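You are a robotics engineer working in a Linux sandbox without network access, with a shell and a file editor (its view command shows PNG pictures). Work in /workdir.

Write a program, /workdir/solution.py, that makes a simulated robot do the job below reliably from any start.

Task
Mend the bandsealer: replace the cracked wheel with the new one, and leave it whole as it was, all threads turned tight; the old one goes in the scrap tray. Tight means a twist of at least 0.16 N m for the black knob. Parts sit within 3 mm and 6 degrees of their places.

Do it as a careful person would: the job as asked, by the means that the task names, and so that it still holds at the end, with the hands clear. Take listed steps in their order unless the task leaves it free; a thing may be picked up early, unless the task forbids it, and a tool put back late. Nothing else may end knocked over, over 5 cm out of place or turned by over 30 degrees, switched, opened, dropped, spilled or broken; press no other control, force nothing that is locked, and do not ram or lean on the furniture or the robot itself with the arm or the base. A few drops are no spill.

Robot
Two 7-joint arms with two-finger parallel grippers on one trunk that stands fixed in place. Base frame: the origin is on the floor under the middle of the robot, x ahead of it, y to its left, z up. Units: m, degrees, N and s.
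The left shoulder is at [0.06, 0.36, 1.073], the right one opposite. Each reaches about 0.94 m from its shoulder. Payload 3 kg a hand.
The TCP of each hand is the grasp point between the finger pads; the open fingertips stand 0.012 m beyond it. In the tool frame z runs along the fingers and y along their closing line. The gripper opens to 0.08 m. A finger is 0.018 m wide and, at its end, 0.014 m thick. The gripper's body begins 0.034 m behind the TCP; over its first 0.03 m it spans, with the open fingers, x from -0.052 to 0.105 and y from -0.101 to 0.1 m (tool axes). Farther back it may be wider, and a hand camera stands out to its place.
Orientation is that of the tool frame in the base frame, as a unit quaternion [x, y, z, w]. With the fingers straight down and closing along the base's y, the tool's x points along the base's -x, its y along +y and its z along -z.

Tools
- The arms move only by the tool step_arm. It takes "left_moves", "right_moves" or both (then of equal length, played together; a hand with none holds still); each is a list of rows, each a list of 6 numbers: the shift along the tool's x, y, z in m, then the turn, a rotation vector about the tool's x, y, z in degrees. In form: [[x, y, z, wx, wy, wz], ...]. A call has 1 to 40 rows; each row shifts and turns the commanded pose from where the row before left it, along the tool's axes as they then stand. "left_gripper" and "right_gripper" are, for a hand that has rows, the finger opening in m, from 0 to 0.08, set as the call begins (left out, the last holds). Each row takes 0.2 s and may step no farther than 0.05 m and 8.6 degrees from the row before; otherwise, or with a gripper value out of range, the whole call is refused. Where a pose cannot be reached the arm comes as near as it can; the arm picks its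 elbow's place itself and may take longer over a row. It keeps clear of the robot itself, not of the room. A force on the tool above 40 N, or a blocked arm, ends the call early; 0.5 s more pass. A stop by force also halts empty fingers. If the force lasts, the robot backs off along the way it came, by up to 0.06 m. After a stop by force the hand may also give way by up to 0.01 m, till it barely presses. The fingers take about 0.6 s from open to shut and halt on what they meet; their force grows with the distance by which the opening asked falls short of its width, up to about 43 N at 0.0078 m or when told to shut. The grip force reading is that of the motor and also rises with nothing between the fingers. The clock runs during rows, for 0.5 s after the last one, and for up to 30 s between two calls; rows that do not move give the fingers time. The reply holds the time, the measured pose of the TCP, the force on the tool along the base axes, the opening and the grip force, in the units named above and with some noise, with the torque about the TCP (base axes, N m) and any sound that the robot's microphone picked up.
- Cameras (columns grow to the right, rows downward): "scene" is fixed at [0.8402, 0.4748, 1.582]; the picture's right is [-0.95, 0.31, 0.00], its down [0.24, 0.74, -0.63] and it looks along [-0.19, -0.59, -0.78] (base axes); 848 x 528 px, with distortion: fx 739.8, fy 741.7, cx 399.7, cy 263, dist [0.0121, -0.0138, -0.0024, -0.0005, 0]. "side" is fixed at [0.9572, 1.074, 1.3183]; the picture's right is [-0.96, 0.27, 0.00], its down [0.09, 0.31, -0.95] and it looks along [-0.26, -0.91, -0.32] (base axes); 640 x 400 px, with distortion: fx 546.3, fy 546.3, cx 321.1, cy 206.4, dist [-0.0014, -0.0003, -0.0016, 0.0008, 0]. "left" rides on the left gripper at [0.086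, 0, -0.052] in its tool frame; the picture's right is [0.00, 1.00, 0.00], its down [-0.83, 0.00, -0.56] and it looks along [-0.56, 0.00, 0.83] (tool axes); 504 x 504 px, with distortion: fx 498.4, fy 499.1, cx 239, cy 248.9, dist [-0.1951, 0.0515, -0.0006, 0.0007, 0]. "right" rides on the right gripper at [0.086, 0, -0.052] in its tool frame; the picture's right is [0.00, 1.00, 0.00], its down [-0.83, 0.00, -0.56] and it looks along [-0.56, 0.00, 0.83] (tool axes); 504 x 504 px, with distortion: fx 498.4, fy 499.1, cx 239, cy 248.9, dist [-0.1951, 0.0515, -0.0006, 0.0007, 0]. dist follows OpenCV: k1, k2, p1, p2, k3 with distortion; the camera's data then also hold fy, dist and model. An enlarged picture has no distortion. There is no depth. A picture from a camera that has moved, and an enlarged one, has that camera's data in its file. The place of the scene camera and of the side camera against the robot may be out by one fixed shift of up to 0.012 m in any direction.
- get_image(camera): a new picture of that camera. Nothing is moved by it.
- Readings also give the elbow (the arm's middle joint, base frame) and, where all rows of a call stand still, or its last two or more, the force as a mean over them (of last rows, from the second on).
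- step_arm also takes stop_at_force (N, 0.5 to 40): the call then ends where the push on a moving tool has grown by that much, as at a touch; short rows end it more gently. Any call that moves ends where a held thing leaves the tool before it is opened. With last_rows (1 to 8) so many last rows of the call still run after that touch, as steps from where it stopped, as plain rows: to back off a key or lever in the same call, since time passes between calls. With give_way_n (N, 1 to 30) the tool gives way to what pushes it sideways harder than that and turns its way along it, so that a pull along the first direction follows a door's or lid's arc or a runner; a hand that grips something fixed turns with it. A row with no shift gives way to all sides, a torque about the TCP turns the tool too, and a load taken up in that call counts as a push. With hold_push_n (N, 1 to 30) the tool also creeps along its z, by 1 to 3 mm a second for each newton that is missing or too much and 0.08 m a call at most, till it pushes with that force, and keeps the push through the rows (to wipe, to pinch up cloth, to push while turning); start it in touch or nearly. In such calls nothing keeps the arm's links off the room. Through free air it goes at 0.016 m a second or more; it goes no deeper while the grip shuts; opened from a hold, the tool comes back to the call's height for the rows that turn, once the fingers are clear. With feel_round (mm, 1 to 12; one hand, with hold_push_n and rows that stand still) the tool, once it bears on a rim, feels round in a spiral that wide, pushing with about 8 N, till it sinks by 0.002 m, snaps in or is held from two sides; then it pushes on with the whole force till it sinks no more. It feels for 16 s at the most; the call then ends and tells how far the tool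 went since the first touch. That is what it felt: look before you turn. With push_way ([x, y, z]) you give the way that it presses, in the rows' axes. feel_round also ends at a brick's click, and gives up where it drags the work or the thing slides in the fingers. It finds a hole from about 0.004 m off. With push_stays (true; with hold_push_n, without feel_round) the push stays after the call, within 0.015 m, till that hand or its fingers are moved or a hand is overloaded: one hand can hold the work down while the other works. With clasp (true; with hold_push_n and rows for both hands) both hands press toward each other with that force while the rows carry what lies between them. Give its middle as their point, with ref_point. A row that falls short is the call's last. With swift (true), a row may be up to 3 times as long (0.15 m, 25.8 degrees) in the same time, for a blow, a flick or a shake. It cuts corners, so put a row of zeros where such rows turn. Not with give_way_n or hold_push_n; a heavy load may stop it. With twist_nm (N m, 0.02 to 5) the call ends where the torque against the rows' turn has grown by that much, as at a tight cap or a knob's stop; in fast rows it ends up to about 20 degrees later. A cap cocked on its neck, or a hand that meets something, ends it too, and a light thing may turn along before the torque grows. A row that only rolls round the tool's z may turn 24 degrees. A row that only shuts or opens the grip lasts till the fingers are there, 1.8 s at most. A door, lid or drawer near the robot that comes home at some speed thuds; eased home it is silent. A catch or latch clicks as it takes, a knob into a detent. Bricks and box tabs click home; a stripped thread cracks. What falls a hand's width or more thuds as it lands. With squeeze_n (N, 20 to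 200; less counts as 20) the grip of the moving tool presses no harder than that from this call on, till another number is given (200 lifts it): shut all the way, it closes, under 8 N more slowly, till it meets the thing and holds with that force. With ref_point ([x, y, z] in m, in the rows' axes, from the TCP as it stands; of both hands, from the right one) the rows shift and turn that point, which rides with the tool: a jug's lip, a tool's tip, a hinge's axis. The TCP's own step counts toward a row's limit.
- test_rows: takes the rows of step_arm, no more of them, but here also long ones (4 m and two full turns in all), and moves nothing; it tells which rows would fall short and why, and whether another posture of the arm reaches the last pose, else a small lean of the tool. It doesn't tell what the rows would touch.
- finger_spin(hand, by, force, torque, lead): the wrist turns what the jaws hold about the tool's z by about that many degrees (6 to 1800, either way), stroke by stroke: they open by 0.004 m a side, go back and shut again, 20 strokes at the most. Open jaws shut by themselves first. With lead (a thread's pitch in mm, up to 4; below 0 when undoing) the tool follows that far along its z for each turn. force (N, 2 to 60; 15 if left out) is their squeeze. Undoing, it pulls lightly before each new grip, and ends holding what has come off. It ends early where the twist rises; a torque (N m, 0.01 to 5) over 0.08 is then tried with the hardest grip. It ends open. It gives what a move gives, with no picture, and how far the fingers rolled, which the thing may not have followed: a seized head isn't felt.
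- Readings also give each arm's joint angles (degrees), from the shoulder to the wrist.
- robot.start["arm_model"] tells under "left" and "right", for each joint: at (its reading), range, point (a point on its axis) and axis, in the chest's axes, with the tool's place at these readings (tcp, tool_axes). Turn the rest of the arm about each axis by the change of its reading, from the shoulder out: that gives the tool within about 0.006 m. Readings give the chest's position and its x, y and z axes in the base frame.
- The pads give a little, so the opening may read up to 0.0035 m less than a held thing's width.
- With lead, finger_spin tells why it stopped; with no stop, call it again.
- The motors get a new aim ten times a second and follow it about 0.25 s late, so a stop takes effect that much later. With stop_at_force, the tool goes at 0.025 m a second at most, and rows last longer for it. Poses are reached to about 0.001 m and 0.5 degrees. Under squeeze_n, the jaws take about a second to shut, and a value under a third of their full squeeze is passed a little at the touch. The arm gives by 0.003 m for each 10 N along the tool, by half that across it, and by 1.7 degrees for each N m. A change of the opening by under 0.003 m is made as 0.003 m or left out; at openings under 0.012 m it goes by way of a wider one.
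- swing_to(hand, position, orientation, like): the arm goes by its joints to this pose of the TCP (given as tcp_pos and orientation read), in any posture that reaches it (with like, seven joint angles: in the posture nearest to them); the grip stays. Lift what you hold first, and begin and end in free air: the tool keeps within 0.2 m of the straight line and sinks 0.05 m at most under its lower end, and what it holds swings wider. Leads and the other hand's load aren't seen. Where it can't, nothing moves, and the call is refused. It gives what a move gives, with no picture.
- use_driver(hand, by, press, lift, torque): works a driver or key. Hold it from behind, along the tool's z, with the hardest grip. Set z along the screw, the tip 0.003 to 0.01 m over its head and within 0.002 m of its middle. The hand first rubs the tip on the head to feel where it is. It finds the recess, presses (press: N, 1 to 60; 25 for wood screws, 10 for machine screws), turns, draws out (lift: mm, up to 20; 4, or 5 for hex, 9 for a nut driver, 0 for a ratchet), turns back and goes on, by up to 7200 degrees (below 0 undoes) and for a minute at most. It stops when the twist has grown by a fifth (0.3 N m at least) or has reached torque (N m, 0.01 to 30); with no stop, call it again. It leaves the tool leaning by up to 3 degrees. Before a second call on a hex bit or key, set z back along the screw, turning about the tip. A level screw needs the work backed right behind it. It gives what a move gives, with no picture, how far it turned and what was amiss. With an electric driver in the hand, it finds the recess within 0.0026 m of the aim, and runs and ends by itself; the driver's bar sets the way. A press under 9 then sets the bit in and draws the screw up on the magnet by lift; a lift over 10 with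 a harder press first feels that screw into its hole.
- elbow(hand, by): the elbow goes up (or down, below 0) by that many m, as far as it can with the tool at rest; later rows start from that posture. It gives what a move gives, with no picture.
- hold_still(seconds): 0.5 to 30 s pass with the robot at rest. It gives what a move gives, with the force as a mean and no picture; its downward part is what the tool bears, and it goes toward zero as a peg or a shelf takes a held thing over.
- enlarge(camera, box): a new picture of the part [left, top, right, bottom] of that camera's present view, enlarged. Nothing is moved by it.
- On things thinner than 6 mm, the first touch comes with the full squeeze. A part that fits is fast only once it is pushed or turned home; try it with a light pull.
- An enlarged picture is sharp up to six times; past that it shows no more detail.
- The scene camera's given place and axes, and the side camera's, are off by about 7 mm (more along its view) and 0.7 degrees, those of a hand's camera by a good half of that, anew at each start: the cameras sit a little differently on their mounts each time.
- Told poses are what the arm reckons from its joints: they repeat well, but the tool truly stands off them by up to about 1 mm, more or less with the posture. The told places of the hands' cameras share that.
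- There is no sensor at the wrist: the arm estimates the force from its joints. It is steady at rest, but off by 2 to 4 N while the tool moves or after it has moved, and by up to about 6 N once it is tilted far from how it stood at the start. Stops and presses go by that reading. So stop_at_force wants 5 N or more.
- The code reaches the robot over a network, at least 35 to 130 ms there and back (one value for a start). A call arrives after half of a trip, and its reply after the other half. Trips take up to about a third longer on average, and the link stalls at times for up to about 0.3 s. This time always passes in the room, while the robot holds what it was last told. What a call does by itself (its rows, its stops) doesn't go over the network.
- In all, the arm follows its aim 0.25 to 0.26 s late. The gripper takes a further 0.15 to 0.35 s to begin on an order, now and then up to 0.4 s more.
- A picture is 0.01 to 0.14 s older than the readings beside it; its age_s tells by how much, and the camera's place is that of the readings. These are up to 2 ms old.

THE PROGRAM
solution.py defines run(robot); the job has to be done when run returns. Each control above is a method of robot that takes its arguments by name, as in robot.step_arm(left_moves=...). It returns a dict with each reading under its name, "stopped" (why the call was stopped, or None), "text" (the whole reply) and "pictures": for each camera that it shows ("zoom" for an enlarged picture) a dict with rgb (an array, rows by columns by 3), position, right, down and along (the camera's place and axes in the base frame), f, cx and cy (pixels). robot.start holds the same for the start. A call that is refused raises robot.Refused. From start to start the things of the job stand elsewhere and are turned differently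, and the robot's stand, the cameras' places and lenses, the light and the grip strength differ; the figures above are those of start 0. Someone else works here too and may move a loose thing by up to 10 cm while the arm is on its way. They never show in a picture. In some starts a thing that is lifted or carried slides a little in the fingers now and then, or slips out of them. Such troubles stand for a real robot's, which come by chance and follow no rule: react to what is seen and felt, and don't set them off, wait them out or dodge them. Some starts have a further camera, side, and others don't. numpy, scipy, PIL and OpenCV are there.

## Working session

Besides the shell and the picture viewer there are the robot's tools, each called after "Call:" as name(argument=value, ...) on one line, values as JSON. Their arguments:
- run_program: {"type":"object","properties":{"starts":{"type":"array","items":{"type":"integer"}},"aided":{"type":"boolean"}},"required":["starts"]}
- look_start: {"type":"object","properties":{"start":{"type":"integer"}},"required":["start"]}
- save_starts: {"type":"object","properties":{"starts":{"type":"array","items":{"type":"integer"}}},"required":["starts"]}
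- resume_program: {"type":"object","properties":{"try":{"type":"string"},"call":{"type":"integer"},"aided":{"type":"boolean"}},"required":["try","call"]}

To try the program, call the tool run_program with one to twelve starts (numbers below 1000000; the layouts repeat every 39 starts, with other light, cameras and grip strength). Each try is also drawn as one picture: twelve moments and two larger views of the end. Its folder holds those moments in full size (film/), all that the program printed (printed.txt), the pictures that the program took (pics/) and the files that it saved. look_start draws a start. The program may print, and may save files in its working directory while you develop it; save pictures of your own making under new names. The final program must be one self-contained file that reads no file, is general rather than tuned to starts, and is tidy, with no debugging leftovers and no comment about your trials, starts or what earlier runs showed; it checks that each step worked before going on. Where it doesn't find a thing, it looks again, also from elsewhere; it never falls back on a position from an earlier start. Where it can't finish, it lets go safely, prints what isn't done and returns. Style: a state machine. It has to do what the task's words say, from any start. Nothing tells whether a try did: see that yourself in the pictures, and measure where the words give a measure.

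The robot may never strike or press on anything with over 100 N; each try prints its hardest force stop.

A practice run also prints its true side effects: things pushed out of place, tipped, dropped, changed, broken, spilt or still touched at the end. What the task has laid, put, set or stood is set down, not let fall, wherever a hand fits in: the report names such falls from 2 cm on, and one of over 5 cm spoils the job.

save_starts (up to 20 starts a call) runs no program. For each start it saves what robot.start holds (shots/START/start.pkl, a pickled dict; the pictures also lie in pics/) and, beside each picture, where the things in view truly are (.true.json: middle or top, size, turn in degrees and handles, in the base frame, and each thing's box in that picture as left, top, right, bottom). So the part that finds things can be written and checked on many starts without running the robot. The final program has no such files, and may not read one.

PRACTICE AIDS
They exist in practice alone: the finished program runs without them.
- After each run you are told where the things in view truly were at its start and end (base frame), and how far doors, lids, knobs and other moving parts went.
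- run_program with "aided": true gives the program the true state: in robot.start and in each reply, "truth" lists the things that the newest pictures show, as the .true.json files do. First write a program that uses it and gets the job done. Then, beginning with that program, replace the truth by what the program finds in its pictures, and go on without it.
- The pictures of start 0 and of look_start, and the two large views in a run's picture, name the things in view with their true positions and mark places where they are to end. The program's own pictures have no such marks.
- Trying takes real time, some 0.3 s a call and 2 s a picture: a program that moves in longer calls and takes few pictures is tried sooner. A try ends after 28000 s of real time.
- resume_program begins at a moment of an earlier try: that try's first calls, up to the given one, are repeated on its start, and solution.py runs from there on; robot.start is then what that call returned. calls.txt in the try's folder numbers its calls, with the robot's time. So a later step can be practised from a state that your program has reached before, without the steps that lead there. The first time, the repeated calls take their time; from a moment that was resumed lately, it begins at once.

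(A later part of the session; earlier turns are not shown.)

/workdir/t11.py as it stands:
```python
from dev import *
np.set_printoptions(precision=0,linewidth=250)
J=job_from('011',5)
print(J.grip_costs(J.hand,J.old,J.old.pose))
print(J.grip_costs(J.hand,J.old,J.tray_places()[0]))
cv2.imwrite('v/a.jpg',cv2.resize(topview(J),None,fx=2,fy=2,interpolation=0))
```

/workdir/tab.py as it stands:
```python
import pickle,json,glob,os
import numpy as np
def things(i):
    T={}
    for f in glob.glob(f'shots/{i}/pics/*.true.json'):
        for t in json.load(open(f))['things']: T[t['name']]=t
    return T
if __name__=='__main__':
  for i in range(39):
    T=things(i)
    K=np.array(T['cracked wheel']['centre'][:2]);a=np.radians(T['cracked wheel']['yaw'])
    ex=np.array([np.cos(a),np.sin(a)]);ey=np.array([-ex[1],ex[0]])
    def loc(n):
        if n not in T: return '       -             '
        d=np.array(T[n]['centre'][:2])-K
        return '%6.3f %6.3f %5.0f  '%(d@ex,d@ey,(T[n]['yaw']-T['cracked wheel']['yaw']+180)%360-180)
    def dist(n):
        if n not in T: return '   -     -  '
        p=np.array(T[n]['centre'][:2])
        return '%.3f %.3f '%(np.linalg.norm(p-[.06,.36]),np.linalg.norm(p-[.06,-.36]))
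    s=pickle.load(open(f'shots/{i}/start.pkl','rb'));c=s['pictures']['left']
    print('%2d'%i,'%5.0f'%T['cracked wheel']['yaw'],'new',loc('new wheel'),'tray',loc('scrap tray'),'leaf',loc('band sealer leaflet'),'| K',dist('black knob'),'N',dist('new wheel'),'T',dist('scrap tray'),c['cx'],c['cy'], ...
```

View /workdir/runs/011_start5/film.png

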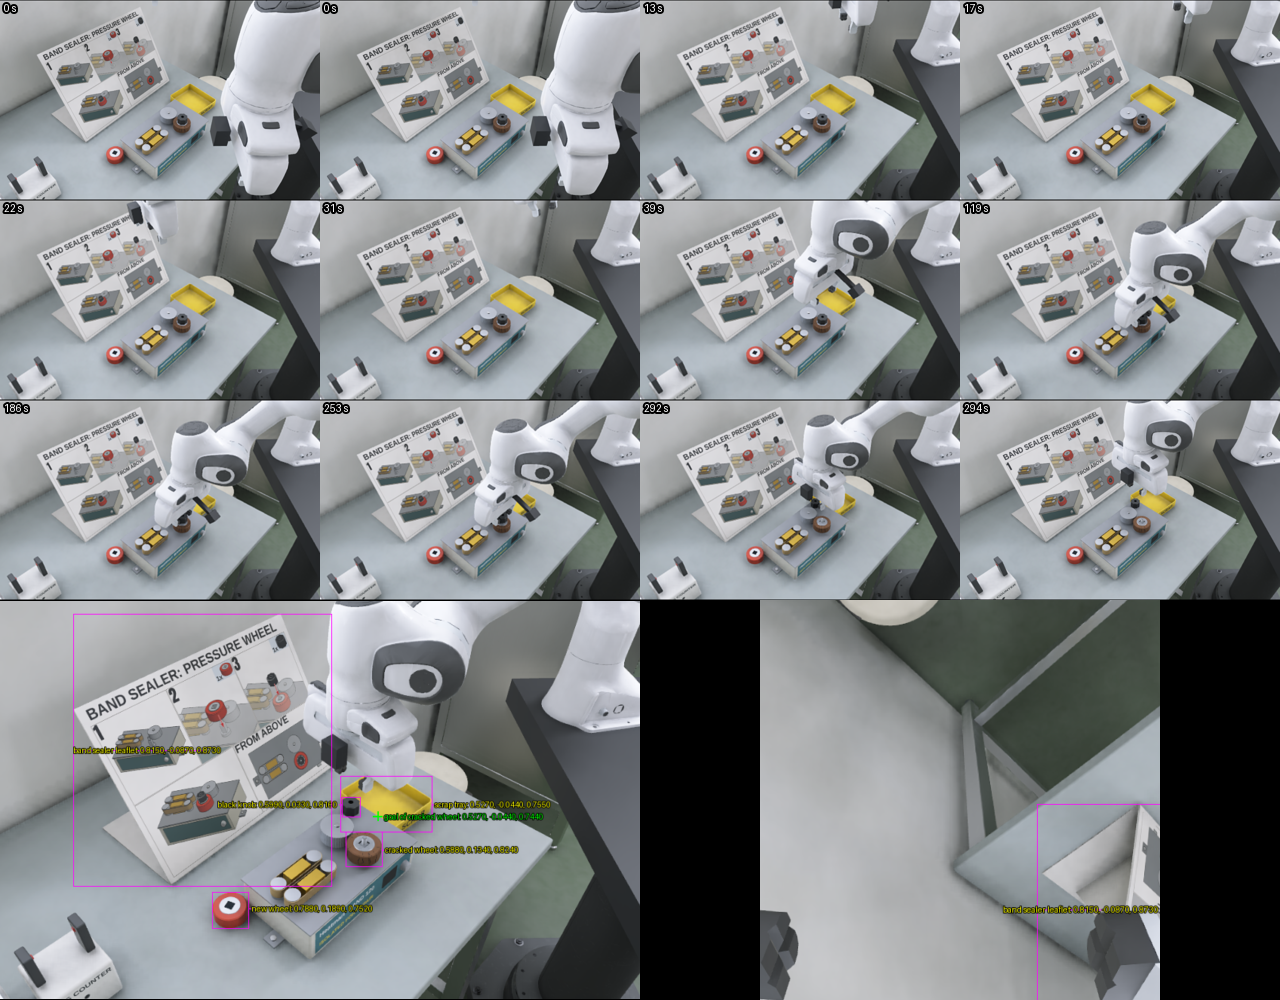

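```bash
cd /workdir && python3 tab.py | cut -c1-140; python3 t11.py
```

```text
 0  -135 new  0.069 -0.076   164   tray  0.184  0.065     9   leaf        -              | K 0.732 0.792  N 0.637 0.710  T 0.752 0.635  239.
 1  -135 new -0.209  0.008   113   tray  0.178  0.078    10   leaf        -              | K 0.528 0.722  N 0.648 0.931  T 0.562 0.546  239.
 2  -180 new -0.153  0.213  -149   tray  0.179  0.175    32   leaf -0.057  0.396    -2   | K 0.801 0.629  N 1.059 0.753  T 0.822 0.421  239.
 3  -180 new -0.015  0.168  -109   tray  0.145  0.151    25   leaf -0.038  0.403     1   | K 0.816 0.452  N 0.968 0.483  T 0.886 0.325  239.
 4  -135 new -0.273 -0.025   145   tray  0.216  0.153   -19   leaf        -              | K 0.621 0.726  N 0.740 0.997  T 0.735 0.555  239.
 5  -135 new -0.180  0.103   -69   tray  0.169  0.083    -4   leaf -0.004  0.317     2   | K 0.574 0.723  N 0.748 0.912  T 0.617 0.564  239.
 6  -135 new -0.049  0.154    70   tray  0.214  0.133     7   leaf  0.029  0.359     7   | K 0.574 0.723  N 0.736 0.792  T 0.666 0.533  239.
 7  -135 new -0.263  0.181    73   tray  0.200  0.144    18   leaf        -              | K 0.574 0.723  N 0.859 1.007  T 0.677 0.549  239.
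 8  -135 new -0.202  0.153   -80   tray  0.213  0.047    19   leaf  0.069  0.322    -3   | K 0.574 0.723  N 0.802 0.942  T 0.581 0.515  239.
 9  -135 new -0.240  0.112   -26   tray  0.208  0.119    -8   leaf        -              | K 0.506 0.776  N 0.742 1.013  T 0.554 0.566  239.
10  -135 new -0.348  0.054   -37   tray  0.218  0.133    -1   leaf -0.057  0.362     8   | K 0.668 0.732  N 0.886 1.084  T 0.766 0.566  239.
11  -135 new -0.262  0.108   155   tray  0.202  0.071    -6   leaf  0.027  0.376    -8   | K 0.595 0.773  N 0.829 1.043  T 0.607 0.578  239.
12  -135 new -0.190  0.110   179   tray  0.218  0.066     8   leaf  0.011  0.305     0   | K 0.574 0.723  N 0.759 0.922  T 0.600 0.513  239.
13  -135 new -0.229  0.076    19   tray  0.173  0.091     1   leaf        -              | K 0.550 0.773  N 0.745 1.003  T 0.581 0.603  239.
14  -135 new -0.077 -0.064    61   tray  0.202  0.052    30   leaf -0.014  0.342    -7   | K 0.668 0.732  N 0.638 0.801  T 0.685 0.549  239.
15  -135 new -0.177  0.162    59   tray  0.157  0.160    36   leaf  0.066  0.380    -1   | K 0.506 0.776  N 0.740 0.953  T 0.602 0.621  239.
16  -135 new -0.221  0.066  -154   tray  0.182  0.086    16   leaf        -              | K 0.551 0.773  N 0.732 0.994  T 0.576 0.593  239.
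17  -135 new -0.173  0.135   -83   tray  0.197  0.065    26   leaf -0.093  0.313     1   | K 0.550 0.773  N 0.757 0.952  T 0.552 0.578  239.
18  -135 new -0.202  0.123     9   tray  0.168  0.063     6   leaf        -              | K 0.506 0.776  N 0.725 0.976  T 0.505 0.605  239.
19  -180 new -0.053  0.184    98   tray  0.212  0.126     8   leaf  0.010  0.394    -2   | K 0.875 0.551  N 1.054 0.620  T 0.875 0.349  239.
20   -90 new -0.286  0.096    -7   tray        -              leaf        -              | K 0.860 0.683  N 0.802 0.884  T    -     -   239.
21  -180 new -0.274  0.196   105   tray  0.192  0.069   -20   leaf  0.043  0.365     7   | K 0.729 0.535  N 1.062 0.774  T 0.674 0.331  239.
22  -135 new -0.279  0.066   178   tray  0.166  0.026     9   leaf -0.071  0.317    -3   | K 0.574 0.723  N 0.776 1.005  T 0.561 0.559  239.
23  -135 new -0.322  0.065   -49   tray  0.182  0.019    27   leaf -0.105  0.273   -11   | K 0.621 0.726  N 0.841 1.054  T 0.603 0.549  239.
24  -135 new -0.059  0.168    -4   tray  0.193  0.128    17   leaf  0.021  0.362    -8   | K 0.595 0.773  N 0.772 0.854  T 0.665 0.599  239.
25  -135 new -0.103  0.174   133   tray  0.206  0.074    12   leaf -0.042  0.359     1   | K 0.574 0.723  N 0.775 0.849  T 0.607 0.525  239.
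26  -135 new -0.325  0.148    30   tray  0.173  0.117   -20   leaf  0.025  0.331    -6   | K 0.574 0.723  N 0.869 1.062  T 0.651 0.567  239.
27  -180 new -0.197  0.095    74   tray  0.203  0.122   -26   leaf        -              | K 0.871 0.607  N 1.078 0.797  T 0.851 0.398  239.
28  -135 new -0.185  0.176   153   tray  0.177  0.103   -11   leaf  0.061  0.345     1   | K 0.528 0.722  N 0.770 0.919  T 0.587 0.551  239.
29  -180 new -0.008  0.141    98   tray  0.135  0.151     6   leaf  0.000  0.375    -1   | K 0.775 0.459  N 0.898 0.461  T 0.843 0.321  239.
30  -135 new -0.217  0.210  -178   tray  0.225  0.081     7   leaf  0.069  0.387     6   | K 0.574 0.723  N 0.859 0.968  T 0.614 0.509  239.
31  -135 new -0.022  0.136   -84   tray  0.132  0.153    27   leaf        -              | K 0.668 0.732  N 0.804 0.788  T 0.790 0.652  239.
32  -135 new  0.036  0.159   116   tray        -              leaf        -              | K 0.618 0.822  N 0.745 0.807  T    -     -   239.
33  -135 new -0.103 -0.065   -86   tray  0.175  0.090   -22   leaf  0.065  0.395     0   | K 0.668 0.732  N 0.650 0.827  T 0.724 0.587  239.
34   -90 new -0.361  0.062  -138   tray  0.161  0.109   -17   leaf        -              | K 0.860 0.683  N 0.747 0.897  T 1.048 0.770  239.
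35  -180 new -0.293  0.226  -134   tray  0.140  0.141    26   leaf  0.047  0.355    -2   | K 0.729 0.535  N 1.096 0.794  T 0.762 0.363  239.
36  -135 new -0.201  0.095   -84   tray  0.213  0.093    13   leaf -0.097  0.278    -6   | K 0.550 0.773  N 0.741 0.976  T 0.578 0.564  239.
37  -180 new -0.239  0.033    55   tray  0.160  0.137    21   leaf  0.026  0.336     2   | K 0.845 0.502  N 1.028 0.739  T 0.886 0.354  239.
38  -180 new -0.274  0.114   -44   tray  0.170  0.068    29   leaf  0.053  0.353     2   | K 0.816 0.452  N 1.075 0.728  T 0.800 0.281  239.
[[inf inf inf inf inf inf inf inf inf inf inf inf inf inf inf inf inf inf inf inf inf inf inf inf inf inf inf inf  5.  3.  4. inf inf inf inf inf]
 [inf inf inf inf inf inf inf inf inf inf inf inf inf inf inf inf inf inf inf inf inf inf inf inf inf inf inf inf  5.  3.  4. inf inf inf inf inf]
 [inf inf inf inf inf  4.  3.  4.  4. inf  4.  4.  3.  4. inf inf inf inf inf inf inf inf inf inf inf inf inf inf  5.  5.  3. inf inf inf inf inf]
 [inf inf inf inf inf  4.  3.  4.  3.  3.  3.  2.  1.  4. inf inf inf inf inf inf inf inf inf inf inf inf inf inf  5.  4.  3. inf inf inf inf inf]
 [inf inf inf inf inf  3.  3.  4.  4.  3.  3.  2.  1.  3. inf inf inf inf inf inf inf inf inf inf inf inf inf inf  5.  3.  2.  4. inf inf inf inf]
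 [inf inf inf inf inf  3.  2.  3.  4.  3.  4.  2.  1.  4. inf inf inf inf inf inf inf inf inf inf inf inf inf inf  5.  3.  2.  4. inf inf inf inf]
 [inf inf inf inf inf  4.  2.  3.  3.  3.  4.  3.  2.  4. inf inf inf inf inf inf inf inf inf inf inf inf inf inf  4.  3.  2.  3. inf inf inf inf]
 [inf inf inf inf inf inf  2.  3.  3.  3.  4.  4.  2. inf inf inf inf inf inf inf inf inf inf inf inf inf inf inf  4.  3.  2.  4. inf inf inf inf]
 [inf inf inf inf inf inf  2.  3.  3.  3.  4.  4.  2. inf inf inf inf inf inf inf inf inf inf inf inf inf inf inf inf inf inf inf inf inf inf inf]
 [inf inf inf inf inf inf  3.  3.  3.  3.  4.  2.  4. inf inf inf inf inf inf inf inf inf inf inf inf inf inf inf inf inf inf inf inf inf inf inf]]
[[inf inf inf inf inf inf inf inf inf inf inf inf inf inf inf inf inf inf inf inf inf inf inf inf inf inf inf inf inf inf inf inf inf inf inf inf]
 [inf inf inf inf inf inf inf inf inf inf inf inf inf inf inf inf inf inf inf inf inf inf inf inf inf inf inf inf inf inf inf inf inf inf inf inf]
 [inf inf inf inf inf inf inf inf inf inf inf inf inf inf inf inf inf inf inf inf inf inf inf inf inf inf inf inf inf inf inf inf inf inf inf inf]
 [inf inf inf inf inf inf inf inf inf inf inf inf inf inf inf inf inf inf inf inf inf inf inf inf inf inf inf inf inf inf inf inf inf inf inf inf]
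 [inf inf inf inf inf inf inf inf inf inf inf inf inf inf inf inf inf inf inf inf inf inf inf inf inf inf inf inf inf inf inf inf inf inf inf inf]
 [inf inf inf inf inf inf inf inf inf inf inf inf inf inf inf inf inf inf inf inf inf inf inf inf inf inf inf inf inf inf inf inf inf inf inf inf]
 [inf inf inf inf inf inf inf inf inf inf inf inf inf inf inf inf inf inf inf inf inf inf inf inf inf inf inf inf inf inf inf inf inf inf inf inf]
 [inf inf inf inf inf inf inf inf inf inf inf inf inf inf inf inf inf inf inf inf inf inf inf inf inf inf inf inf inf inf inf inf inf inf inf inf]
 [inf inf inf inf inf inf inf inf inf inf inf inf inf inf inf inf inf inf inf inf inf inf inf inf inf inf inf inf inf inf inf inf inf inf inf inf]
 [inf inf inf inf inf inf inf inf inf inf inf inf inf inf inf inf inf inf inf inf inf inf inf inf inf inf inf inf inf inf inf inf inf inf inf inf]]
```

```bash
cd /workdir && for d in runs/008* runs/01*; do echo $d; ls -l --time-style=full-iso $d | awk '{print $7,$9}' | tr '\n' ' '; echo; ls -l --time-style=full-iso $d/pics | awk '{print $7}' | sed -n '2p;$p' | tr '\n' ' '; tail -1 $d/calls.txt; done
```

```text
runs/008_start10
  00:00:00.000000000 calls.txt 14:41:33.041353650 film 00:00:00.000000000 film.png 14:41:26.453353946 pics 14:41:27.065353918 printed.txt 14:41:05.351230009 solution.py 14:41:27.069677387 stereo.pkl 
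00:00:00.000000000 00:00:00.000000000 21 17.6 s test_rows
runs/008_start2
  00:00:00.000000000 calls.txt 14:41:30.773353752 film 00:00:00.000000000 film.png 14:41:24.865866462 pics 14:41:25.589353984 printed.txt 14:41:06.933974892 solution.py 14:41:25.601353984 stereo.pkl 
00:00:00.000000000 00:00:00.000000000 21 17.7 s test_rows
runs/008_start23
  00:00:00.000000000 calls.txt 14:41:31.445353722 film 00:00:00.000000000 film.png 14:41:25.268672344 pics 14:41:25.901353970 printed.txt 14:41:06.102252434 solution.py 14:41:25.906657215 stereo.pkl 
00:00:00.000000000 00:00:00.000000000 21 17.1 s test_rows
runs/008_start26
  00:00:00.000000000 calls.txt 14:41:31.193353733 film 00:00:00.000000000 film.png 14:41:24.567771743 pics 14:41:25.053354009 printed.txt 14:41:05.834389653 solution.py 14:41:25.061354008 stereo.pkl 
00:00:00.000000000 00:00:00.000000000 21 17.2 s test_rows
runs/010_start5
  00:00:00.000000000 calls.txt 15:00:04.913303717 dump.pkl 15:00:17.521303151 film 00:00:00.000000000 film.png 15:00:04.905303717 log.txt 14:59:59.166837767 pics 15:00:04.905303717 printed.txt 14:56:42.103533823 solution.py 
00:00:00.000000000 00:00:00.000000000 48 267.8 s step_arm
runs/011_start5
  00:00:00.000000000 calls.txt 15:04:56.141290638 dump.pkl 15:05:11.509289948 film 00:00:00.000000000 film.png 15:04:54.465290713 log.txt 15:04:54.249666699 pics 15:04:56.145290638 printed.txt 15:00:57.598395557 solution.py 
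00:00:00.000000000 00:00:00.000000000 52 294.3 s get_image
```

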